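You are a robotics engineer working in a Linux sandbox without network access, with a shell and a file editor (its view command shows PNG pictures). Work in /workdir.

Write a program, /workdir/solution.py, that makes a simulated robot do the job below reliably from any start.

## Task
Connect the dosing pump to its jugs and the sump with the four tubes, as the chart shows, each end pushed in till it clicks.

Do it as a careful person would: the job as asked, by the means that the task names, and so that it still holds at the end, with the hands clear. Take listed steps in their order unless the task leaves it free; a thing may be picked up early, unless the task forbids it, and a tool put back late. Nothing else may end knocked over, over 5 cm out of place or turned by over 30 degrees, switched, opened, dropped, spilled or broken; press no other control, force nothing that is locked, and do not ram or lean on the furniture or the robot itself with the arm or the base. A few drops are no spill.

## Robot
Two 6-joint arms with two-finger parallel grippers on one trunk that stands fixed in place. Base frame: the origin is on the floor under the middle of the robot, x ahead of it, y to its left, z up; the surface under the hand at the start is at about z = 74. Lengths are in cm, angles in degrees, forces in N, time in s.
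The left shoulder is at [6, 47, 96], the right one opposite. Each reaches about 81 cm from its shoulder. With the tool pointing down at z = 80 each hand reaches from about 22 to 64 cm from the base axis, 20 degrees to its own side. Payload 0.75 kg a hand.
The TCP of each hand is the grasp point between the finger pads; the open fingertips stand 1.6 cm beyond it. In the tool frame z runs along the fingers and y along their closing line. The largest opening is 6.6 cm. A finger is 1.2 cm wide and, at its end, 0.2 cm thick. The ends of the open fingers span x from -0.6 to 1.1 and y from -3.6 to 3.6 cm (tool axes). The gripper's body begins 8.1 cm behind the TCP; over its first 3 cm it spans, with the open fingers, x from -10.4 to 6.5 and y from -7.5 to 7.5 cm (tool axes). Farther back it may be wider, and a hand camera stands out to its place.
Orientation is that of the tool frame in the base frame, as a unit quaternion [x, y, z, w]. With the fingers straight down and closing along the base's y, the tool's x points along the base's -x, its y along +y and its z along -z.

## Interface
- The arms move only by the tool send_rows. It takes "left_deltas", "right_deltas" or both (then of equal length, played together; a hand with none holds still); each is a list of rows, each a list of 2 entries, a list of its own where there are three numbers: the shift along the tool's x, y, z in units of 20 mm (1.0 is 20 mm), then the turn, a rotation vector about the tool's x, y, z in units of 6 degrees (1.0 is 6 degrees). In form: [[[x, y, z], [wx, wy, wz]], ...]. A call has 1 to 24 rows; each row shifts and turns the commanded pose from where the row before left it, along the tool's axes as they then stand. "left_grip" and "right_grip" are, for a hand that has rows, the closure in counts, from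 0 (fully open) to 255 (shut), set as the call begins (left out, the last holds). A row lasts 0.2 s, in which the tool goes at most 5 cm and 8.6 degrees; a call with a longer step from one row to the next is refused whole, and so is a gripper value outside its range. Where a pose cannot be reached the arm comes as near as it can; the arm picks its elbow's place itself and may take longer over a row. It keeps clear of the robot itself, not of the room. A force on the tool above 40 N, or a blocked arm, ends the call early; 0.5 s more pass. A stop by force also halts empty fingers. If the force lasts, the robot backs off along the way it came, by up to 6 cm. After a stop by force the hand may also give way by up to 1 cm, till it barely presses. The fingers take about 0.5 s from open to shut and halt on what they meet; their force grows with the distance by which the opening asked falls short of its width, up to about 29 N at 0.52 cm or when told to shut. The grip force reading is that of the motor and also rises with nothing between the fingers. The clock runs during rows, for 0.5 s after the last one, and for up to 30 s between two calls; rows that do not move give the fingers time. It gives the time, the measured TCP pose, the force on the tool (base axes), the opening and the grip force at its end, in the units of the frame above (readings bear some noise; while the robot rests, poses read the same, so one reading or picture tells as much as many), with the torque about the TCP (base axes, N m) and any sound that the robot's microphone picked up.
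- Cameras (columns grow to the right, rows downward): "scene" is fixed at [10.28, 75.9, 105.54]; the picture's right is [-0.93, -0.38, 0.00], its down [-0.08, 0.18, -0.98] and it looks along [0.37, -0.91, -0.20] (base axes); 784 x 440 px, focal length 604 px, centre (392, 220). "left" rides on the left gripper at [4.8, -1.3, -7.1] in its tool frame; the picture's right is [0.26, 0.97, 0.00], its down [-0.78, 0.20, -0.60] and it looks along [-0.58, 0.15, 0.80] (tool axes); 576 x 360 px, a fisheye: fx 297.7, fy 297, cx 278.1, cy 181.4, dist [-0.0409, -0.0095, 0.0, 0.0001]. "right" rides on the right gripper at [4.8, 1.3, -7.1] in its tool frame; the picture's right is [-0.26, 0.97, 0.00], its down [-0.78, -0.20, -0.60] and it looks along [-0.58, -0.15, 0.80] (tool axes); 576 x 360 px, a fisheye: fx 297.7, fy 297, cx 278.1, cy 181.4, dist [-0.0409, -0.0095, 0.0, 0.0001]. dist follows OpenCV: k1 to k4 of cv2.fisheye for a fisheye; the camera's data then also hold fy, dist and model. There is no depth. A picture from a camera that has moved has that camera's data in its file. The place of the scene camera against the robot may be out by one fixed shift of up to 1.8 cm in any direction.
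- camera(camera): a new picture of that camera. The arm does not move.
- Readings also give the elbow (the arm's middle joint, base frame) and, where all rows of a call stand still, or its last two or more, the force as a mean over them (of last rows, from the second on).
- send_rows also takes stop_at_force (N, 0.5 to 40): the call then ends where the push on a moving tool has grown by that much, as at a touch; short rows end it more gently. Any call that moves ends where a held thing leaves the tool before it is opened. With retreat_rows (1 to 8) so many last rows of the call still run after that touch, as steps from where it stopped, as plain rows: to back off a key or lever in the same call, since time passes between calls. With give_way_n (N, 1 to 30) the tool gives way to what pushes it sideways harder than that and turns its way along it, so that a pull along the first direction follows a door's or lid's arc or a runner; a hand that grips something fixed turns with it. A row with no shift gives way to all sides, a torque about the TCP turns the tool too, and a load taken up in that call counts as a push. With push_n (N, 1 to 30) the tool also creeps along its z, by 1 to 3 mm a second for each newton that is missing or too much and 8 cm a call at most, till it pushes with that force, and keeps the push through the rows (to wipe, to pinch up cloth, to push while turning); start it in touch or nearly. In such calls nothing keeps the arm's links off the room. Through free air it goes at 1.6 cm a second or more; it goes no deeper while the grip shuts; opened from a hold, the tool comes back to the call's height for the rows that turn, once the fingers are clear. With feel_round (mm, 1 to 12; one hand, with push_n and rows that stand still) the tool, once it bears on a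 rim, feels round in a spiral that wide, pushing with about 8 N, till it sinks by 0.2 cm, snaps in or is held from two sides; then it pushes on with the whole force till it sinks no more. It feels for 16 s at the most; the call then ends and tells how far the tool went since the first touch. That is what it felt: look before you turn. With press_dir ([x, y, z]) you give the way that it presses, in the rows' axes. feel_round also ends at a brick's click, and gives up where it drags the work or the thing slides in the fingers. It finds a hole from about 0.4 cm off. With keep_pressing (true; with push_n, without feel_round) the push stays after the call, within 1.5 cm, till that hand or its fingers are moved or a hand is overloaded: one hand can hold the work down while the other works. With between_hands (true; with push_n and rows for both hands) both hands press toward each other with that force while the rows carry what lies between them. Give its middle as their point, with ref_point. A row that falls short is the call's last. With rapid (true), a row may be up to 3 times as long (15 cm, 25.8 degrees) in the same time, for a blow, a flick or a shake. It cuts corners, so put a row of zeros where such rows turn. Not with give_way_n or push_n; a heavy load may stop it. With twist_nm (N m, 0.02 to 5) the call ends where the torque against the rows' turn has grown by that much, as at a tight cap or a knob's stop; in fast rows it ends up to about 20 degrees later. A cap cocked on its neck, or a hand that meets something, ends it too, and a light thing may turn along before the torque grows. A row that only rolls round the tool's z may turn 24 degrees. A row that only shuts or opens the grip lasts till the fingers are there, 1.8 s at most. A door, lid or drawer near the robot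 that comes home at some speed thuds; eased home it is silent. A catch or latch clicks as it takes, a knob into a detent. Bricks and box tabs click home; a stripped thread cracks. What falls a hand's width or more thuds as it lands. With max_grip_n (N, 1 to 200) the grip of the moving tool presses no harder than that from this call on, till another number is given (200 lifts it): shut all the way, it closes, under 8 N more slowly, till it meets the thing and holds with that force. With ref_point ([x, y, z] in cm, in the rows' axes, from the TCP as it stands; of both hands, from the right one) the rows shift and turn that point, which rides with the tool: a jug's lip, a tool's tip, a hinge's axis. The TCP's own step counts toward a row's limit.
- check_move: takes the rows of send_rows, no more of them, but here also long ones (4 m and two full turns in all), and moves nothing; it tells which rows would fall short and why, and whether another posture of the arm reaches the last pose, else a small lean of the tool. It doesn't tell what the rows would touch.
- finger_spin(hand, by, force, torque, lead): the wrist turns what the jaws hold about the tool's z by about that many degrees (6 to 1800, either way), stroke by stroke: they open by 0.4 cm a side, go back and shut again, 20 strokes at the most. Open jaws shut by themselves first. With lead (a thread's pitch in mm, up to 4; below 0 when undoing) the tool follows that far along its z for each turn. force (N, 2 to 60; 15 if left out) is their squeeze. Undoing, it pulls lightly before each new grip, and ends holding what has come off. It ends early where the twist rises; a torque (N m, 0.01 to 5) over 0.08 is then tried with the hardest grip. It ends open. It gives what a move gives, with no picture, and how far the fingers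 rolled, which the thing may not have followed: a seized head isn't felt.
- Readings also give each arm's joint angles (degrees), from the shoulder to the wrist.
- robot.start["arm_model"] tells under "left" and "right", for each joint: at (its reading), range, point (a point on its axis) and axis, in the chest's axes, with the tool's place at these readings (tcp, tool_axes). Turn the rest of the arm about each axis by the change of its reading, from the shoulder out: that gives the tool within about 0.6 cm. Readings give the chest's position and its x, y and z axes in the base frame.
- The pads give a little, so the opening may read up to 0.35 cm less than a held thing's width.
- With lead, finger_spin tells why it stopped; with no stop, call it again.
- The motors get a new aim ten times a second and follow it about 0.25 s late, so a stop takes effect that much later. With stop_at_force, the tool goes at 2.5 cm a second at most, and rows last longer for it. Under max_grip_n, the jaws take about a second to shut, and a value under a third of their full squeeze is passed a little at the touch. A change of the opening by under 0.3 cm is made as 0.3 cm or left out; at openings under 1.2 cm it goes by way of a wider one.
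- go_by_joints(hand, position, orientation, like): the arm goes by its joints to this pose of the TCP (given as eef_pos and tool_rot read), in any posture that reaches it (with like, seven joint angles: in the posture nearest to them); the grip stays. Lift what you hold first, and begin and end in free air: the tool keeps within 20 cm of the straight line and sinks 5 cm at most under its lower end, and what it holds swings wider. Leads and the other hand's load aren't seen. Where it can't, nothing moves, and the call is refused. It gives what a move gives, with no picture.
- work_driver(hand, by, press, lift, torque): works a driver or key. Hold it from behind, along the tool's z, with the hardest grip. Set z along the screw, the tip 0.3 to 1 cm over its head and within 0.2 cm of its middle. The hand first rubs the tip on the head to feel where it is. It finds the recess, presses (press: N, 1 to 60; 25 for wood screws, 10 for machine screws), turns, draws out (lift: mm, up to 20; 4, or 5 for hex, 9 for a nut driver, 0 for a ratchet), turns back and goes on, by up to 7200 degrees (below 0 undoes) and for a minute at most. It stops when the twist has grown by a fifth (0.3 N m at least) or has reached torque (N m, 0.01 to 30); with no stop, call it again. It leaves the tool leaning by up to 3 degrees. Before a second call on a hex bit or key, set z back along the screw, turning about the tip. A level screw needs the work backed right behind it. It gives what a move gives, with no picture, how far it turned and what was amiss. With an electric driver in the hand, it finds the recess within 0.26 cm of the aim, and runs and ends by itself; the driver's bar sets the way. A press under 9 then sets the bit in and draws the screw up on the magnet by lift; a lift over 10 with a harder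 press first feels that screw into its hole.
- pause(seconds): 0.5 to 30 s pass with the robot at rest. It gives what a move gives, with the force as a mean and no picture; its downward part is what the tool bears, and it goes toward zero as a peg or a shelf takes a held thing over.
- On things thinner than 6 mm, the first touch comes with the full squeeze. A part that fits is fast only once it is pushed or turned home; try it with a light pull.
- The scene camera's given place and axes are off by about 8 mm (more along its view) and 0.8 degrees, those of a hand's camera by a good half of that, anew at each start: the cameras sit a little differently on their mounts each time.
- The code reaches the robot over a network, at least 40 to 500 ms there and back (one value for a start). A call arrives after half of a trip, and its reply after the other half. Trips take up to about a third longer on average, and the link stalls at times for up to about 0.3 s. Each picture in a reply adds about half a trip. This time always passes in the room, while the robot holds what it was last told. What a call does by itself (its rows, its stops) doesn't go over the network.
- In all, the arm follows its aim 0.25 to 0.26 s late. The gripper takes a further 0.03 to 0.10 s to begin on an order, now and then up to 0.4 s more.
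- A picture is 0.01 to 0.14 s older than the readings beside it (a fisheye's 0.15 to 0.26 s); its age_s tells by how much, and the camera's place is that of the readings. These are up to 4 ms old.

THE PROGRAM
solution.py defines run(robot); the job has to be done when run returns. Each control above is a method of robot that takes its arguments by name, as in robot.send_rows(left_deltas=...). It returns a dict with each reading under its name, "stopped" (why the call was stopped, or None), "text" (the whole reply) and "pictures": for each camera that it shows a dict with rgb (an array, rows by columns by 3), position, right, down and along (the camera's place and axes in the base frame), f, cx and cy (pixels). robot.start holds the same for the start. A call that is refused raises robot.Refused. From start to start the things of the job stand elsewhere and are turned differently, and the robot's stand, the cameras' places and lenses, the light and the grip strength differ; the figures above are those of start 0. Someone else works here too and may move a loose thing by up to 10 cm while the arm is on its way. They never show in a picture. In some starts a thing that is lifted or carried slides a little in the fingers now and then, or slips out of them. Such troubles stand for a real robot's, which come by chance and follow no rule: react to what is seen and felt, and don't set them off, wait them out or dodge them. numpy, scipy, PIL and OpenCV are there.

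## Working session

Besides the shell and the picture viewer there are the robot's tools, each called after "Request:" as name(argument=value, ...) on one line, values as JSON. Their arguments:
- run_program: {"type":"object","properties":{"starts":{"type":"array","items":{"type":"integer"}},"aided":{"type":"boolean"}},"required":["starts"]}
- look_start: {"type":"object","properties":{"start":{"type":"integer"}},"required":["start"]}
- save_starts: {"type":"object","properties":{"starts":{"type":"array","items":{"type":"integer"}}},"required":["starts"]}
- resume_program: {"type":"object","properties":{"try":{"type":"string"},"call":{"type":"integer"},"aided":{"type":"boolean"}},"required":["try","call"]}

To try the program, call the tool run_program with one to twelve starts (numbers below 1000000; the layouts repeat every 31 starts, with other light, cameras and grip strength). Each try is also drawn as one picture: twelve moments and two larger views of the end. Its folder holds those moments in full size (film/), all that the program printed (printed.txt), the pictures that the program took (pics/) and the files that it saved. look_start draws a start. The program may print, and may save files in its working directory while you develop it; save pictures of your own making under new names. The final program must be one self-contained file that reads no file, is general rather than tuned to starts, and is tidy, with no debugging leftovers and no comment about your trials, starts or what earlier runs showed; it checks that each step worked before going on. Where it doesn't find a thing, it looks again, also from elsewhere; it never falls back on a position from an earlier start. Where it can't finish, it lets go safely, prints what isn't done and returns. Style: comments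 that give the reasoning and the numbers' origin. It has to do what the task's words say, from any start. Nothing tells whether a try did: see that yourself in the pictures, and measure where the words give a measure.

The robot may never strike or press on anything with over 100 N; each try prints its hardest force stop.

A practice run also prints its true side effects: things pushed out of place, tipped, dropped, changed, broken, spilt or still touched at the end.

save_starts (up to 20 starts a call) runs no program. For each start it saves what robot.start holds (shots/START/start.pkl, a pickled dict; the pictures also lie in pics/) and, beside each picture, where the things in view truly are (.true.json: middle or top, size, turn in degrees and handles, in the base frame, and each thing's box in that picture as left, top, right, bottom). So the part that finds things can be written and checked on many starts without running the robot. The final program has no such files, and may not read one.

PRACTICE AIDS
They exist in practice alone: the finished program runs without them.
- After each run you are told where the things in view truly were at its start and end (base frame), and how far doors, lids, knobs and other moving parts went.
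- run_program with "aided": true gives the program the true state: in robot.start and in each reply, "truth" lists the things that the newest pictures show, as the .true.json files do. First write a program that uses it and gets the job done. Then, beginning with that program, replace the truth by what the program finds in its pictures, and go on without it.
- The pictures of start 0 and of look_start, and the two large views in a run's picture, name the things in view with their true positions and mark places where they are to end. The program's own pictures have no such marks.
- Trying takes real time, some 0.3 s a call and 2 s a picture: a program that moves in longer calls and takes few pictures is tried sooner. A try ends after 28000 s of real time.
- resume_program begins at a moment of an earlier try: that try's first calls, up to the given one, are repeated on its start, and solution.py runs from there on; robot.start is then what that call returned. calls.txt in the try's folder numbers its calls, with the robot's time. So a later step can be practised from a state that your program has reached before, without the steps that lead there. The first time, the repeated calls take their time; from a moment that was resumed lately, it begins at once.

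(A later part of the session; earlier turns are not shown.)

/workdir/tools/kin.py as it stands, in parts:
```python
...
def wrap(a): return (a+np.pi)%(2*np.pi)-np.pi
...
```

Request:
run_program(starts=[0])

```text
start 0: the program crashed; ended at 49 s after 43 calls; force stops 1, the hardest at 43 N; side effects: none; picture: runs/010_start0/film.png
truly, at the start (base frame, cm): red dosing tube middle [35.8, 4.9, 74.3]; red tube plug middle [29.0, -4.7, 74.8], turned -19.0 degrees; red tube plug middle [33.3, -6.3, 74.8], turned 158.0 degrees; blue dosing tube middle [30.5, 20.3, 74.4]; blue tube plug middle [28.7, 8.7, 74.8], turned -179.0 degrees; blue tube plug middle [33.3, 8.9, 74.8], turned 6.0 degrees; red dosing tube middle [28.1, -34.3, 74.4]; red tube plug middle [26.5, -22.7, 74.8], turned -2.0 degrees; red tube plug middle [31.1, -23.0, 74.8], turned 175.0 degrees; blue dosing tube middle [38.5, -32.1, 74.4]; blue tube plug middle [37.3, -20.5, 74.8], turned 173.0 degrees; blue tube plug middle [41.9, -20.9, 74.8], turned -2.0 degrees; nano sump middle [50.9, -29.0, 79.3], turned -88.0 degrees; twin dosing pump middle [52.0, -5.0, 78.0], turned -85.0 degrees; buffer jug middle [50.6, 12.3, 79.9], turned -107.0 degrees; calcium jug middle [50.6, 24.3, 79.9], turned -91.0 degrees
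truly, at the end (base frame, cm): red dosing tube middle [35.8, 4.9, 74.3]; red tube plug middle [29.0, -4.7, 74.8], turned -19.0 degrees; red tube plug middle [33.3, -6.3, 74.8], turned 158.0 degrees; blue dosing tube middle [30.5, 20.3, 74.4]; blue tube plug middle [28.7, 8.7, 74.8], turned -179.0 degrees; blue tube plug middle [33.3, 8.9, 74.8], turned 6.0 degrees; red dosing tube middle [28.1, -34.3, 74.4]; red tube plug middle [26.5, -22.7, 74.8], turned -2.0 degrees; red tube plug middle [31.1, -23.0, 74.8], turned 175.0 degrees; blue dosing tube middle [38.5, -32.1, 74.4]; blue tube plug middle [37.3, -20.5, 74.8], turned 173.0 degrees; blue tube plug middle [41.9, -20.9, 74.8], turned -2.0 degrees; calcium jug middle [50.6, 24.3, 79.9], turned -91.0 degrees; buffer jug middle [50.6, 12.3, 79.9], turned -107.0 degrees; nano sump middle [50.9, -29.0, 79.3], turned -88.0 degrees; twin dosing pump middle [52.0, -5.0, 78.0], turned -85.0 degrees
 force on the tool passed its limit at 43 N (the readings are from after the stop); the commanded pose is now the measured one []
(0, 0, -16) [ 0.56 -2.17 -0.26 -0.47  3.4  -0.44] [ 0.12 -0.04  0.43] [-12.7, 7.77, 37.85] [0.06, -0.01, 0.06]
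(0, 0, -24) [ 0.5  -2.96 -0.63 -1.11  4.19 -0.45] [ 0.11 -0.01  0.43] [2.28, 0.04, 7.76] [-0.1, -0.19, 0.03]
(8, 0, -24) [-0.09 -2.38  0.54 -0.95  3.51 -0.2 ] [1.09 0.62 0.43] [-2.97, -0.29, 3.76] [-0.1, 0.06, -0.02]
(-8, 0, -24) [ 2.4  -3.77 -1.86 -2.92  3.93  0.25] [-0.08  0.39  0.42] [11.33, 3.23, 11.99] [0.14, -0.21, 0.25]
(0, 8, -24) [-1.79 -3.19 -0.08 -0.28  5.26 -0.19] [-0.04  0.45  0.38] [-5.63, -5.93, 20.0] [-0.01, 0.13, -0.05]
(0, -8, -24) [ 3.48 -3.23 -0.08 -1.39  3.01  0.33] [-0.34 -0.04  0.42] [-2.1, 13.56, 13.01] [0.23, 0.02, -0.14]
(0, 0, -24) [ 0.47 -3.09 -0.21 -0.37  4.4   0.11] [-0.33 -0.08  0.41] [-5.04, 3.3, 16.86] [0.09, 0.06, -0.15]
(0, 0, -12) [ 0.44 -2.01  0.4  -0.92  3.37 -0.23] [-0.03 -0.16  0.59] [-1.87, 0.67, 0.0] [0.13, 0.04, -0.03]
(0, 0, 0) [ 0.47 -1.45  0.49 -0.55  3.35 -0.58] [ 0.68 -0.51  1.35] [-1.14, 0.38, -3.89] [0.1, 0.07, 0.0]
!! None ['left hand out of reach, approached as far as the arm can: row 8 (row 8: joint 4 at its end (1 is at the shoulder); short by 0.2 cm and 6.0 degrees)']
!! None ['left hand out of reach, approached as far as the arm can: row 2 (row 2: joint 4 at its end (1 is at the shoulder); short by 1.8 cm and 1.0 degrees)']
(0, 0, -8) [ 23.33 -27.1   12.01 -97.07  57.55 155.97] [0.79 0.33 9.49] [1.08, -0.26, 2.19] [-0.09, -0.1, 0.02]
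(0, 0, -16) [ 24.12 -27.18  11.77 -95.43  55.84 156.04] [0.62 0.86 8.9 ] [0.17, -0.31, 2.46] [-0.07, -0.06, 0.02]
(0, 0, -24) [ 25.16 -26.94  11.72 -95.38  54.44 157.08] [0.44 1.66 8.12] [1.21, 0.18, 3.22] [-0.02, 0.07, 0.01]
(8, 0, -24) [ 22.69 -26.48  11.82 -97.92  55.58 156.97] [0.68 0.77 8.45] [-3.93, 1.04, 1.6] [0.04, 0.1, -0.02]
!! None ['left hand out of reach, approached as far as the arm can: row 4 (row 4: joint 4 at its end (1 is at the shoulder); short by 0.5 cm and 1.0 degrees)']
Traceback (most recent call last):
  File "solution.py", line 14, in run
    print(F,A.err(),A.true()[0]-p,A.r['left_mean force'],A.r['left_moment'])
                                  ~~~^^^^^^^^^^^^^^^^^^^
KeyError: 'left_mean force'
```

```bash
cd /workdir; d=$(ls -d runs/*_start0 | tail -1); echo $d; cat > tools/t6.py <<'E'
import pickle,sys,re
sys.path.insert(0,'/workdir/tools');from kin import *
L,D=pickle.load(open(sys.argv[1]+'/data.pkl','rb'))
L=[l for l in L if l[0]=='left']
T=np.array([jac(h,q).T@np.r_[F,M] for h,qc,q,F,M,k,st in L]);E=np.array([wrap(l[2]-l[1]) for l in L])
for i in range(6):
    k,b=np.polyfit(E[:,i],T[:,i],1);print(i,k,b,np.corrcoef(E[:,i],T[:,i])[0,1])
print(np.c_[np.degrees(E),T])
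E
python3 tools/t6.py $d
```

```text
runs/010_start0Traceback (most recent call last):
  File "/workdir/tools/t6.py", line 3, in <module>
    L,D=pickle.load(open(sys.argv[1]+'/data.pkl','rb'))
                    ~~~~^^^^^^^^^^^^^^^^^^^^^^^^^^^^^^
FileNotFoundError: [Errno 2] No such file or directory: 'runs/010_start0/data.pkl'
```

```bash
cd /workdir; ls; ls runs; wc -l tools/*; cat tools/kin.py; cat tools/cam.py
```

```text
pics
runs
shots
solution.py
start0
tools
v
003_start1
004_start0
005_start0
005_start1
006_start0
006_start1
006_start3
006_start4
007_start0
008_start0
009_start0
010_start0
      0 tools/__pycache__
     25 tools/cam.py
     53 tools/dev.py
     66 tools/kin.py
     18 tools/mont.py
      5 tools/show.py
     18 tools/t1.py
     26 tools/t2.py
     15 tools/t3.py
     65 tools/t4.py
     21 tools/t5.py
      8 tools/t6.py
     95 tools/vis0.py
    415 total
import numpy as np
from scipy.spatial.transform import Rotation as Rot
np.set_printoptions(precision=2,suppress=True,linewidth=200)
SH={'left':np.array([6,47,96.]),'right':np.array([6,-47,96.])}
L1=np.hypot(5.955,30);BETA=np.arctan2(5.955,30);L2=30.;L3=19.975
LO=np.radians([-175,-104,2,-175,-105,-175]);HI=np.radians([175,70,178,175,126,175])
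def Rz(a): c,s=np.cos(a),np.sin(a);return np.array([[c,-s,0],[s,c,0],[0,0,1.]])
def Ry(a): c,s=np.cos(a),np.sin(a);return np.array([[c,0,s],[0,1,0],[-s,0,c]])
def Rx(a): c,s=np.cos(a),np.sin(a);return np.array([[1,0,0],[0,c,-s],[0,s,c]])
def fk(h,q):
    A=Rz(q[0])@Ry(q[1]);B=A@Ry(q[2]);R=B@Rz(q[3])@Ry(q[4])@Rz(q[5])
    return SH[h]+A@[5.955,0,30]+B[:,2]*L2+R[:,2]*L3,R
def wrap(a): return (a+np.pi)%(2*np.pi)-np.pi
def ik(h,p,R,near):
    w=p-L3*R[:,2]-SH[h];r=np.hypot(w[0],w[1]);d=np.linalg.norm(w)
    c=(d*d-L1*L1-L2*L2)/(2*L1*L2)
    if abs(c)>1: return None
    b=np.arccos(c);q0=np.arctan2(w[1],w[0])
    q1=np.arctan2(r,w[2])-np.arctan2(L2*np.sin(b),L1+L2*c)-BETA;q2=b+BETA
    M=(Rz(q0)@Ry(q1+q2)).T@R
    q4=np.arccos(np.clip(M[2,2],-1,1));q3=np.arctan2(M[1,2],M[0,2]);q5=np.arctan2(M[2,1],-M[2,0])
    S=[np.array([q0,q1,q2,q3,q4,q5]),np.array([q0,q1,q2,wrap(q3+np.pi),-q4,wrap(q5+np.pi)])]
    return min(S,key=lambda s:np.abs(s-near).sum())
def pose(r,h): return np.array(r[h+'_eef_pos']),Rot.from_quat(r[h+'_tool_rot']).as_matrix()
def joints(r,h):
    q=np.radians(r[h+'_joint angles'])[[0,1,3,4,5,6]]
    return q*([-1,1,1,-1,1,-1] if h=='left' else 1)
def steps(P):
    return [[list(map(float,a[1].T@(b[0]-a[0])/2)),list(map(float,np.degrees(Rot.from_matrix(a[1].T@b[1]).as_rotvec())/6))] for a,b in zip(P,P[1:])]
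def line(p0,R0,p1,R1,v=3,w=7):
    rv=Rot.from_matrix(R0.T@R1).as_rotvec()
    n=int(max(1,np.ceil(np.linalg.norm(p1-p0)/v),np.ceil(np.degrees(np.linalg.norm(rv))/w)))
    return [(p0+(p1-p0)*t,R0@Rot.from_rotvec(rv*t).as_matrix()) for t in np.linspace(0,1,n+1)]
DOWN=np.array([[-1,0,0],[0,1,0],[0,0,-1.]])
class Arm:
    def __init__(s,robot,h):
        s.robot=robot;s.h=h;s.r=robot.start;s.p,s.R=pose(s.r,h)
    def send(s,P,grip=None,**k):
        rows=steps(P)
        for i in range(0,len(rows),24):
            a={s.h+'_deltas':rows[i:i+24]}
            if grip is not None: a[s.h+'_grip']=int(grip)
            s.r=s.robot.send_rows(**a,**k)
        s.p,s.R=P[-1]
        if s.r['stopped'] or 'reach' in s.r['text']: print('!!',s.r['stopped'],[l for l in s.r['text'].split('\n') if 'reach' in l])
        return s.r
    def go(s,p,R=None,v=3,w=7,hold=0,**k):
        P=line(s.p,s.R,np.array(p,float),s.R if R is None else R,v,w)
        return s.send(P+[P[-1]]*hold,**k)
    def goq(s,q,hold=0,**k):
        q0=ik(s.h,s.p,s.R,joints(s.r,s.h))
        n=1
        while True:
            P=[fk(s.h,q0+(q-q0)*t) for t in np.linspace(0,1,n+1)]
            a=np.array(steps(P))
            if np.linalg.norm(a[:,0],axis=1).max()<1.8 and np.linalg.norm(a[:,1],axis=1).max()<1.3 and np.abs(q-q0).max()/n<0.2: break
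            n+=1
        P[0]=(s.p,s.R)
        return s.send(P+[P[-1]]*hold,**k)
    def err(s):
        q=joints(s.r,s.h);return np.degrees(ik(s.h,*pose(s.r,s.h),q)-ik(s.h,s.p,s.R,q))
def jac(h,q):
    p,R=fk(h,q);J=np.zeros((6,6))
    for i in range(6):
        p2,R2=fk(h,q+np.eye(6)[i]*1e-5);J[:3,i]=(p2-p)/1e-5/100;J[3:,i]=Rot.from_matrix(R2@R.T).as_rotvec()/1e-5
    return J
import numpy as np,cv2
class Cam:
    def __init__(s,pic):
        s.rgb=pic['rgb'];s.C=np.array(pic['position'],float);R=np.array([pic['right'],pic['down'],pic['along']],float).T
        u,_,v=np.linalg.svd(R);s.R=u@v
        s.f=np.array([pic['f'],pic.get('fy',pic['f'])]);s.c=np.array([pic['cx'],pic['cy']]);s.k=pic.get('dist') if pic.get('model')=='fisheye' else None
    def projc(s,X):
        if s.k is None: return X[...,:2]/X[...,2:]*s.f+s.c
        r=np.hypot(X[...,0],X[...,1])+1e-12;t=np.arctan2(r,X[...,2]);t2=t*t;k=s.k
        return X[...,:2]*(t*(1+t2*(k[0]+t2*(k[1]+t2*(k[2]+t2*k[3]))))/r)[...,None]*s.f+s.c
    def proj(s,P): return s.projc((np.asarray(P,float)-s.C)@s.R)
    def rayc(s,uv):
        x=(np.asarray(uv,float)-s.c)/s.f
        if s.k is None: d=np.concatenate([x,np.ones_like(x[...,:1])],-1);return d/np.linalg.norm(d,axis=-1,keepdims=True)
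        r=np.linalg.norm(x,axis=-1)+1e-12;t=r.copy();k=s.k
        for _ in range(8): t2=t*t;t=r/(1+t2*(k[0]+t2*(k[1]+t2*(k[2]+t2*k[3]))))
        return np.concatenate([x*(np.sin(t)/r)[...,None],np.cos(t)[...,None]],-1)
    def ray(s,uv): return s.rayc(uv)@s.R.T
    def onz(s,uv,z):
        d=s.ray(uv);return s.C+d*((z-s.C[2])/d[...,2])[...,None]
    def ortho(s,x0,x1,y0,y1,z,ppc):
        x=np.arange(x1,x0,-1/ppc);y=np.arange(y1,y0,-1/ppc)
        P=np.stack([*np.meshgrid(x,y,indexing='ij'),np.full((len(x),len(y)),z)],-1)
        uv=s.proj(P).astype(np.float32)
        return cv2.remap(s.rgb,uv[...,0],uv[...,1],cv2.INTER_CUBIC)wc: tools/__pycache__: Is a directory
```

```bash
cd /workdir; cat tools/dev.py; cat solution.py; cat tools/show.py
```

```text
import pickle,numpy as np
from kin import *
from vis0 import unit
g,X=pickle.load(open('/workdir/v/cal.pkl','rb'))
CAL={(s,h):X[2*i+j] for i,s in enumerate([0,1,3,4]) for j,h in enumerate(['left','right'])}
UP=np.radians([.3,.35,.55,.3,.1,.3]);DN=np.radians([.3,1.05,.55,.3,.3,.3])
LOG=[];PICS=[]
class DArm(Arm):
    def __init__(s,robot,h,start):
        super().__init__(robot,h);x=CAL[start,h];s.off=np.radians(x[:6]);s.b=x[18:];s.T={}
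    def send(s,P,grip=None,**k):
        r=super().send(P,grip,**k)
        LOG.append((s.h,ik(s.h,s.p,s.R,joints(r,s.h)),s.q(),r[s.h+'_wrist_force'],r[s.h+'_moment'],k,r['stopped']));return r
    def q(s):
        q=joints(s.r,s.h);q2=ik(s.h,*pose(s.r,s.h),q);return q if q2 is None else (q+q2)/2
    def true(s): p,R=fk(s.h,s.q()+s.off);return p+s.b,R
    def want(s,p,R,near=None): return ik(s.h,np.array(p)-s.b,R,s.q() if near is None else near)-s.off
    def qc(s): return ik(s.h,s.p,s.R,s.q())
    def to(s,p,R,v=3,**k):
        q=s.want(p,R);d=q-s.q();return s.go(*fk(s.h,q+np.where(d>0,UP,-DN)*np.clip(abs(d)/.003,0,1)),v=v,hold=1,**k)
    def fine(s,p,R,n=4,tol=.1):
        for i in range(n):
            e=s.true()[0]-p
            if np.linalg.norm(e)<tol: break
            q=s.want(p,R);d=q-s.q();c=s.qc()
            c=np.where(abs(d)<.001,c,q+np.where(d>0,np.maximum(UP,c-s.q()),np.minimum(-DN,c-s.q())))
            s.go(*fk(s.h,c),hold=1)
        e=s.true()[0]-p;print(' fine',i,e,np.degrees(Rot.from_matrix(s.true()[1]@R.T).as_rotvec()))
    def shot(s,tag='',cam=None):
        c=s.robot.camera(camera=cam or s.h);PICS.append(dict(h=cam or s.h,tag=tag,pic=c['pictures'][cam or s.h],r={k:v for k,v in s.r.items() if k not in('pictures','text','truth','arm_model')},truth=c.get('truth')));return c.get('truth')
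def save(): pickle.dump((LOG,PICS),open('data.pkl','wb'))
def plugs(T,col):
    out=[]
    ends=[np.array(t['corners'][i]) for t in T if t['name']==col+' dosing tube' for i in (0,-1)]
    for t in T:
        if t['name']==col+' tube plug':
            c=np.array(t['centre']);out.append((c,t['tilt'],t['yaw']))
    return out
def ports(T):
    P={}
    for t in T:
        n=t['name'];c=np.array(t['centre'])
        if 'yaw' not in t: continue
        f=lambda x,y,z:np.r_[(c+Rz(np.radians(t['yaw']+90))@[x,y,0])[:2],z]
        if 'jug' in n: P[n[:3]]=f(-3,0,84.5)
        if 'pump' in n: P.update(Ai=f(-3.6,6.9,81.9),Ao=f(-3.6,2.7,81.9),Bi=f(-3.6,-2.7,81.9),Bo=f(-3.6,-6.9,81.9))
        if 'sump' in n: P.update(SA=f(-4.5,5.2,84.55),SB=f(-4.5,-1.2,84.55))
    return P
GP=np.array([0.02,0,1.0])
def frame(d,n,a):
    """tool axes: plug axis d, n the perpendicular way the fingers point"""
    a=np.radians(a);x=d*np.cos(a)-n*np.sin(a);z=d*np.sin(a)+n*np.cos(a);return np.c_[x,np.cross(z,x),z]
def short(r,h): return ' | '.join(l for l in r['text'].split('\n') if not any(l.startswith(k) for k in ('left_','right_','chest','clock','left joints','right joints')))+f" F={r[h+'_wrist_force']} w={r[h+'_grip_width']} stop={r['stopped']}"
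import sys,pickle;sys.path.insert(0,'/workdir/tools')
from dev import *
def run(robot):
    L,R=DArm(robot,'left',0),DArm(robot,'right',0)
    R.go([30,-40,108],DOWN)
    A=L;dn=np.array([0,0,-1.]);rng=np.random.default_rng(0)
    A.go([36,30,95],DOWN,grip=255)
    for az in [-1.2,.3]:
        Ri=frame(dn,Rz(az)@[1,0,0],48);p=np.array([37,33,75.4])
        A.to(p+[0,0,12],Ri);A.to(p+[0,0,1],Ri);A.shot();A.to(p,Ri,v=.5);A.shot()
        q0=A.qc();J=jac('left',q0);K=np.array([48,200,180,12,60,10.])
        for F in [(0,0,-8),(0,0,-16),(0,0,-24),(8,0,-24),(-8,0,-24),(0,8,-24),(0,-8,-24),(0,0,-24),(0,0,-12),(0,0,0)]:
            A.go(*fk('left',q0+J[:3].T@F/K),v=.5,hold=3);A.shot(F)
            print(F,A.err(),A.true()[0]-p,A.r['left_mean force'],A.r['left_moment'])
        A.to(p+[0,0,12],Ri)
    save()
import pickle,sys,cv2
sys.path.insert(0,'/workdir/tools');from mont import mont
L,D=pickle.load(open(f'/workdir/runs/{sys.argv[1]}/data.pkl','rb'))
I=eval(sys.argv[2]) if len(sys.argv)>2 else range(len(D))
mont([cv2.resize(D[i]['pic']['rgb'][...,::-1],(576,360)) if D[i]['h']=='scene' else D[i]['pic']['rgb'][...,::-1] for i in I],'/workdir/v/a.png',int(sys.argv[3]) if len(sys.argv)>3 else 3,float(sys.argv[4]) if len(sys.argv)>4 else 1,[f"{i} {D[i]['tag']}" for i in I])
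```

```bash
cd /workdir; cat tools/vis0.py; cat tools/t4.py; cat tools/mont.py; ls runs/009_start0 runs/009_start0/*/ | head -60; cat shots/0/pics/000_left.true.json | head -c 5000
```

```text
import numpy as np,cv2
from cam import Cam
from scipy.ndimage import map_coordinates
def unit(v): return v/np.linalg.norm(v,axis=-1,keepdims=True)
def ramp(x,a,b): return np.clip((x-a)/(b-a),0,1)
def sample(img,uv):
    sh=uv.shape[:-1];m=uv.reshape(-1,2).astype(np.float32);n=len(m);pad=(-n)%512
    m=np.concatenate([m,np.zeros((pad,2),np.float32)]).reshape(-1,512,2)
    o=cv2.remap(img,m,None,cv2.INTER_LINEAR,borderMode=cv2.BORDER_CONSTANT)
    return o.reshape((-1,)+img.shape[2:])[:n].reshape(sh+img.shape[2:])
TABLE_TINT=np.array([1,.885,.735])
def gains(cams):
    px=[]
    for c in cams:
        P=np.array([[x,y,74] for x in np.arange(26,44,.5) for y in np.arange(-35,35,.5)])
        v=sample(c.rgb.astype(np.float32),c.proj(P));px.append(v[(v[:,0]>90)&(v.max(1)<252)])
    m=np.median(np.concatenate(px)/np.concatenate(px)[:,:1],0)
    return TABLE_TINT/m
class View(Cam):
    def __init__(s,pic,g):
        super().__init__(pic)
        im=cv2.GaussianBlur(s.rgb.astype(np.float32),(0,0),.6)*g.astype(np.float32);s.im=im
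        R,G,B=im[...,0],im[...,1],im[...,2]
        s.sig={'red':R-G,'blue':B-R}
        s.col={'red':ramp((R-G)/(R+20),.2,.45),'blue':ramp((B-R)/(B+20),.08,.33)}
        s.white=ramp(B/(R+1),.78,.9)*ramp(G,55,90)*(1-s.col['blue'])
        s.dark=1-ramp(im.max(2),70,130)
def find_plugs(v,colour,z=74.75,thr=.35):
    col=v.col[colour]
    near=cv2.dilate(v.white,np.ones((9,9)))>.6
    yy,xx=np.nonzero((col>.35)&near)
    uv=np.c_[xx,yy].astype(float)
    ok=v.ray(uv)[:,2]<-.35;uv=uv[ok]
    P=v.onz(uv,z+.6);ok=(P[:,0]>15)&(P[:,0]<68)&(abs(P[:,1])<60);P=P[ok]
    if not len(P): return []
    _,i=np.unique(np.round(P[:,:2]/.15),axis=0,return_index=True);P=P[i]
    w=unit(v.C-P);uv=v.proj(P);J=np.stack([(v.proj(P+e*.1)-uv)*10 for e in np.eye(3)],-1)
    best=np.zeros(len(P));ang=np.zeros(len(P))
    grid=lambda S,T,r:[(s,r*np.sin(np.radians(t)),r*np.cos(np.radians(t))-.75) for s in S for t in T]
    parts=[grid([0],[-45,-20,0,20,45],.75),grid([.7,1.05,1.4],[-40,0,40],.75),grid([-.55],[-25,0,25],.65)+grid([-1.],[0],.35),grid([-1.9,-2.3],[0],.2),[(s,t,-.75) for s in (0,.6,1.2) for t in (-1.15,1.15)]]
    sl=np.cumsum([0]+[len(p) for p in parts]);T=np.concatenate(parts)
    both=np.dstack([col,v.white])
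    for a in np.radians(np.arange(0,360,10)):
        d=np.array([np.cos(a),np.sin(a),0]);n=unit(w-(w@d)[:,None]*d);t=np.cross(d,n)
        B=J@np.stack([np.broadcast_to(d,n.shape),t,n],-1)
        f=sample(both,uv[:,None]+np.einsum('nij,kj->nki',B,T))
        m=[f[:,i:j].mean(1) for i,j in zip(sl,sl[1:])]
        sc=m[0][:,0]*m[1][:,1]**1.5*(.25+.75*m[2][:,1])*(1-m[2][:,0])*(.4+.6*m[3][:,0])*(1-.8*m[4].sum(1).clip(0,1))
        up=sc>best;best[up]=sc[up];ang[up]=a
    out=[]
    for i in np.argsort(-best):
        if best[i]<thr: break
        d=np.array([np.cos(ang[i]),np.sin(ang[i]),0]);n=unit(w[i]-(w[i]@d)*d);c=P[i]-.75*n
        c=v.C+(c-v.C)*(z-v.C[2])/(c[2]-v.C[2])
        if all(np.linalg.norm(c-o[0])>1.2 for o in out): out.append((c,d,best[i]))
    return out
def find_rings(v,colour,z,jug,thr=.35):
    col=v.col[colour];ppc=10
    x=np.arange(36,68,1/ppc);y=np.arange(-55,48,1/ppc)
    P=np.stack([*np.meshgrid(x,y,indexing='ij'),np.full((len(x),len(y)),z)],-1)
    uv=v.proj(P).astype(np.float32)
    c=cv2.remap(col,uv,None,1);w=cv2.remap(v.white,uv,None,1);dk=cv2.remap(v.dark,uv,None,1)
    r=np.hypot(*np.mgrid[-17:18,-17:18])/ppc
    def ann(im,a,b): k=((r>=a)&(r<=b)).astype(np.float32);return cv2.filter2D(im,-1,k/k.sum())
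    if jug: sc=ann(w,.68,.98)**2*ann(c,1.25,1.6)**2*(1-ann(w,.3,.5))
    else: sc=ann(c,.68,.98)**2*ann(dk*(1-c),1.25,1.5)*(1-ann(c,0,.45))
    pk=(sc>=cv2.dilate(sc,np.ones((15,15))))&(sc>thr)
    return [(P[i,j],sc[i,j]) for i,j in zip(*np.nonzero(pk))]
def find_edges(img,uv,nrm,reach):
    """offset along nrm of the steepest fall of img, and its steepness"""
    t=np.arange(-reach-1,reach+1.01,.5)
    f=sample(img,uv[:,None]+t[None,:,None]*nrm[:,None])
    g=f[:,:-2]-f[:,2:];t=t[1:-1]
    i=np.argmax(g*np.exp(-.5*(t/(reach*1.2))**2),1).clip(1,len(t)-2);k=np.arange(len(i))
    a,b,c=g[k,i-1],g[k,i],g[k,i+1]
    return t[i]+.5*np.clip(.5*(a-c)/np.minimum(a-2*b+c,-1e-6),-1,1),b
def fit_ring(v,colour,jug,c,tilt=False,R=(1.1,.58),reach=(3,2,1.5,1.5)):
    a=np.linspace(0,2*np.pi,48,endpoint=False);e=np.c_[np.cos(a),np.sin(a),0*a]
    def pts(x,k=1):
        Q=np.concatenate([e*R[0]*k,e*R[1]*k]);Q=Q+np.c_[0*Q[:,:2],Q[:,:2]@x[4:6]]
        return v.proj(c+x[:3]+Q)
    x=np.zeros(6);sg=np.repeat([1,-1],48);img=v.sig[colour]*(-1 if jug else 1)
    pri=1/np.array([2,2,2,.3,.1 if tilt else 1e-4,.1 if tilt else 1e-4])
    for r in reach:
        uv=pts(x);t=np.concatenate([np.roll(u,-1,0)-np.roll(u,1,0) for u in (uv[:48],uv[48:])]);n=unit(t[:,::-1]*[1,-1])
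        n*=np.sign(((pts(x,1.01)-uv)*n).sum(1))[:,None]*sg[:,None]
        off,g=find_edges(img,uv,n,r)
        J=np.stack([((pts(x+np.eye(6)[i]*1e-3)-uv)*n).sum(1)/1e-3 for i in range(6)],1);J[:,3]=1
        res=off-x[3];w0=ramp(g/np.percentile(g,80),.2,.6);dx=np.zeros(6)
        for _ in range(4):
            w=w0/(1+((res-J@dx)/(.3*r))**2)/.3**2
            dx=np.linalg.solve(J.T@(J*w[:,None])+np.diag(pri**2),J.T@(w*res)-pri**2*x)
        x+=dx
    err=res-J@dx
    return c+x[:3],x[3:],np.mean((w0>.5)&(abs(err)<.6))
import pickle,sys,numpy as np
sys.path.insert(0,'tools');from vis0 import *;from kin import *
from scipy.optimize import least_squares
OUT=pickle.load(open('v/obs.pkl','rb'))
def marks(T,g):
    M=[]
    for t in T:
        n=t['name'];c=np.array(t['centre'])
        if 'plug' in n: M.append(('plug',n.split()[0],np.r_[c[:2],74.75]));continue
        if 'yaw' not in t or 'chart' in n: continue
        f=lambda x,y,z:np.r_[(c+Rz(np.radians(t['yaw']+90))@[x,y,0])[:2],z]
        if 'jug' in n: M.append(('jug','red' if 'calc' in n else 'blue',f(g[0],0,g[1])))
        if 'pump' in n: M+=[('pump','red',f(g[2],g[3],g[5])),('pump','red',f(g[2],g[4],g[5])),('pump','blue',f(g[2],-g[4],g[5])),('pump','blue',f(g[2],-g[3],g[5]))]
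        if 'sump' in n: M+=[('sump','red',f(g[6],g[7],g[9])),('sump','blue',f(g[6],g[8],g[9]))]
    return M
g=np.array([-2.8,84.6,-3.5,7,2.8,81,-4.5,5,-1.3,84.6])
def grav(h,q):
    A=Rz(q[0])@Ry(q[1]);B=A@Ry(q[2]);C=B@Rz(q[3]);R=C@Ry(q[4])@Rz(q[5])
    e=A@[5.955,0,30];w=e+B[:,2]*30;m=[(e*.7,.8),(e+B[:,2]*15,.75),(w+R[:,2]*8-R[:,0]*1,.9)]
    t=lambda ax,p,i:sum(np.cross(c-p,[0,0,-9.81*k])@ax/100 for c,k in m[i:])
    return np.array([0,t(A[:,1],0,0),t(A[:,1],e,1),t(B[:,2],w,2),t(C[:,1],w,2),t(R[:,2],w,2)])
def campose(d,x):
    h=d['h'];q=d['q'];p,R=fk(h,q);c=d['cam0']
    Cl=R.T@(c[0]-p);Rl=R.T@c[1]
    p,R=fk(h,q+np.radians(x[:6]+x[12:18]*d['g']))
    return p+R@(Cl+x[6:9])+x[18:21],R@Rot.from_rotvec(np.radians(x[9:12])).as_matrix()@Rl
SETS=[]
for s,(T,O) in OUT.items():
  for h in ['left','right']:
    L=[]
    for d in O:
        if d['h']!=h or not d['o']: continue
        c=Cam(dict(d['pic'],rgb=None));d['c']=c;d['cam0']=(c.C.copy(),c.R.copy());d['q']=ik(h,*pose(d['r'],h),joints(d['r'],h));d['g']=grav(h,d['q']);L.append(d)
    SETS.append([s,h,T,L,np.zeros(21)])
def resid(S,x,g,assoc=None):
    M=marks(S[2],g);P=np.array([m[2] for m in M]);r=[];a=[]
    for d in S[3]:
        c=d['c'];c.C,c.R=campose(d,x);uv=c.proj(P)
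        for o in d['o']:
            if assoc is None: i=min((i for i,m in enumerate(M) if m[0]==o[0] and m[1]==o[1]),key=lambda i:np.linalg.norm(uv[i]-o[3]))
            else: i=assoc[len(a)]
            a.append(i);r.append((uv[i]-o[3])*(.5 if o[0]=='plug' else 1))
    return np.array(r),a
SIG=np.r_[[3]*6,[.4]*3,[.6]*3,[1e-3,.3,.6,2,2,2],[.3]*3]
if __name__=='__main__':
  for it in range(3):
    for S in SETS:
        for sc in ([10,5,2] if it==0 else [1]):
            a=resid(S,S[4],g)[1]
            S[4]=least_squares(lambda x:np.r_[(lambda r:r/np.sqrt(1+(r**2).sum(1,keepdims=True)/(2*sc)**2)**.7)(resid(S,x,g,a)[0]).ravel()/sc,x/SIG],S[4],x_scale=SIG,max_nfev=8).x
    A=[resid(S,S[4],g)[1] for S in SETS]
    def F(y): return np.concatenate([np.r_[resid(S,y[10+21*k:31+21*k],y[:10],A[k])[0].ravel(),y[10+21*k:31+21*k]/SIG] for k,S in enumerate(SETS)])
    if it<2:
        from scipy.sparse import lil_matrix
        y=np.r_[g,np.concatenate([S[4] for S in SETS])];sp=lil_matrix((len(F(y)),len(y)));sp[:,:10]=1;i=0
        for k,S in enumerate(SETS): n=2*len(A[k])+21;sp[i:i+n,10+21*k:31+21*k]=1;i+=n
        from scipy.optimize._numdiff import approx_derivative
        for _ in range(3):
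            r=F(y);J=approx_derivative(F,y,method='2-point',abs_step=1e-4,sparsity=sp).toarray();w=1/(1+(r/1.5)**2);y=y-np.linalg.solve(J.T@(J*w[:,None]),J.T@(w*r))
        g=y[:10]
        for k,S in enumerate(SETS): S[4]=y[10+21*k:31+21*k]
    print(g)
  for S in SETS:
    r=np.linalg.norm(resid(S,S[4],g)[0],axis=1);x=S[4];print(S[0],S[1],len(r),np.percentile(r,[50,80,95]),'\n  q',x[:6],'cam',x[6:9],x[9:12],'g',x[13:18],'b',x[18:])
  pickle.dump((g,[S[4] for S in SETS]),open('v/cal.pkl','wb'))
import sys,cv2,numpy as np
def mont(files,out,cols,scale=1.0,labels=None):
    ims=[]
    for i,f in enumerate(files):
        im=cv2.imread(f) if isinstance(f,str) else f
        if scale!=1: im=cv2.resize(im,None,fx=scale,fy=scale,interpolation=cv2.INTER_CUBIC if scale>1 else cv2.INTER_AREA)
        im=im.copy()
        lab=labels[i] if labels else (f[-28:] if isinstance(f,str) else str(i))
        cv2.putText(im,lab,(3,14),0,0.45,(0,255,255),1)
        ims.append(im)
    h=max(i.shape[0] for i in ims); w=max(i.shape[1] for i in ims)
    rows=(len(ims)+cols-1)//cols
    M=np.zeros((rows*h,cols*w,3),np.uint8)
    for i,im in enumerate(ims):
        M[i//cols*h:i//cols*h+im.shape[0],i%cols*w:i%cols*w+im.shape[1]]=im
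    cv2.imwrite(out,M)
if __name__=='__main__':
    mont(sys.argv[4:],sys.argv[1],int(sys.argv[2]),float(sys.argv[3]))
runs/009_start0:
calls.txt
data.pkl
film
film.png
pics
printed.txt
solution.py

runs/009_start0/film/:
00_0s.png
01_12s.png
02_18s.png
03_22s.png
04_30s.png
05_33s.png
06_40s.png
07_43s.png
08_53s.png
09_64s.png
10_68s.png
11_72s.png

runs/009_start0/pics/:
000_left.json
000_left.png
000_right.json
000_right.png
000_scene.json
000_scene.png
015_scene.json
015_scene.png
018_scene.json
018_scene.png
023_scene.json
023_scene.png
026_scene.json
026_scene.png
029_scene.json
029_scene.png
032_scene.json
032_scene.png
035_scene.json
035_scene.png
042_left.json
042_left.png
047_left.json
047_left.png
053_left.json
053_left.png
059_left.json
059_left.png
065_left.json
065_left.png
069_scene.json
069_scene.png
071_left.json
071_left.png
074_scene.json
074_scene.png
{"time_s": 0.0, "things": [{"name": "red dosing tube", "centre": [35.8, 4.9, 74.3], "corners": [[40.8, 11.1, 74.2], [37.8, 12.9, 74.2], [29.7, -2.9, 74.8], [34.0, -4.6, 74.8]], "top_z": 74.8, "box": [175, 19, 304, 115]}, {"name": "red tube plug", "centre": [29.0, -4.7, 74.8], "size": [1.5, 1.5, 4.2], "yaw": -19.0, "tilt": 90, "foot_top_z": [74.0, 75.5], "box": [167, 8, 200, 31]}, {"name": "red tube plug", "centre": [33.3, -6.3, 74.8], "size": [1.5, 1.5, 4.2], "yaw": 158.0, "tilt": 90, "foot_top_z": [74.0, 75.5], "box": [153, 37, 185, 60]}, {"name": "blue dosing tube", "centre": [30.5, 20.3, 74.4], "corners": [[33.2, 10.8, 74.8], [32.0, 27.9, 74.2], [28.6, 28.3, 74.2], [28.6, 10.6, 74.8]], "top_z": 74.8, "box": [295, 29, 420, 88]}, {"name": "blue tube plug", "centre": [28.7, 8.7, 74.8], "size": [1.5, 1.5, 4.2], "yaw": -179.0, "tilt": 90, "foot_top_z": [74.0, 75.5], "box": [271, 22, 303, 34]}, {"name": "blue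 tube plug", "centre": [33.3, 8.9, 74.8], "size": [1.5, 1.5, 4.2], "yaw": 6.0, "tilt": 90, "foot_top_z": [74.0, 75.5], "box": [265, 54, 298, 66]}, {"name": "red dosing tube", "centre": [28.1, -34.3, 74.4], "corners": [[31.0, -24.9, 74.8], [26.4, -24.6, 74.8], [26.0, -42.2, 74.2], [29.3, -42.6, 74.2]], "top_z": 74.8, "box": [-18, -26, 82, 75]}, {"name": "red tube plug", "centre": [26.5, -22.7, 74.8], "size": [1.5, 1.5, 4.2], "yaw": -2.0, "tilt": 90, "foot_top_z": [74.0, 75.5], "box": [56, -5, 87, 20]}, {"name": "red tube plug", "centre": [31.1, -23.0, 74.8], "size": [1.5, 1.5, 4.2], "yaw": 175.0, "tilt": 90, "foot_top_z": [74.0, 75.5], "box": [56, 25, 84, 47]}, {"name": "blue dosing tube", "centre": [38.5, -32.1, 74.4], "corners": [[41.7, -22.7, 74.8], [37.1, -22.3, 74.8], [36.2, -40.0, 74.2], [39.5, -40.4, 74.2]], "top_z": 74.8, "box": [-2, 39, 84, 118]}, {"name": "blue tube plug", "centre": [37.3, -20.5, 74.8], "size": [1.5, 1.5, 4.2], "yaw": 173.0, "tilt": 90, "foot_top_z": [74.0, 75.5], "box": [70, 64, 96, 82]}, {"name": "blue tube plug", "centre": [41.9, -20.9, 74.8], "size": [1.5, 1.5, 4.2], "yaw": -2.0, "tilt": 90, "foot_top_z": [74.0, 75.5], "box": [71, 91, 96, 108]}, {"name": "nano sump", "centre": [50.9, -29.0, 79.3], "size": [20.0, 12.2, 10.6], "yaw": -88.0, "tilt": 0, "foot_top_z": [74.0, 84.6], "box": [-9, 97, 102, 160]}, {"name": "twin dosing pump", "centre": [52.0, -5.0, 78.0], "size": [19.0, 10.4, 8.0], "yaw": -85.0, "tilt": 0, "foot_top_z": [74.0, 82.0], "box": [164, 136, 232, 218]}, {"name": "buffer jug", "centre": [50.6, 12.3, 79.9], "size": [8.5, 11.0, 11.8], "yaw": -107.0, "tilt": 0, "foot_top_z": [74.0, 85.8], "box": [242, 130, 332, 239]}, {"name": "calcium jug", "centre": [50.6, 24.3, 79.9], "size": [8.5, 11.0, 11.8], "yaw": -91.0, "tilt": 0, "foot_top_z":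 [74.0, 85.8], "box": [320, 143, 381, 242]}]}
```

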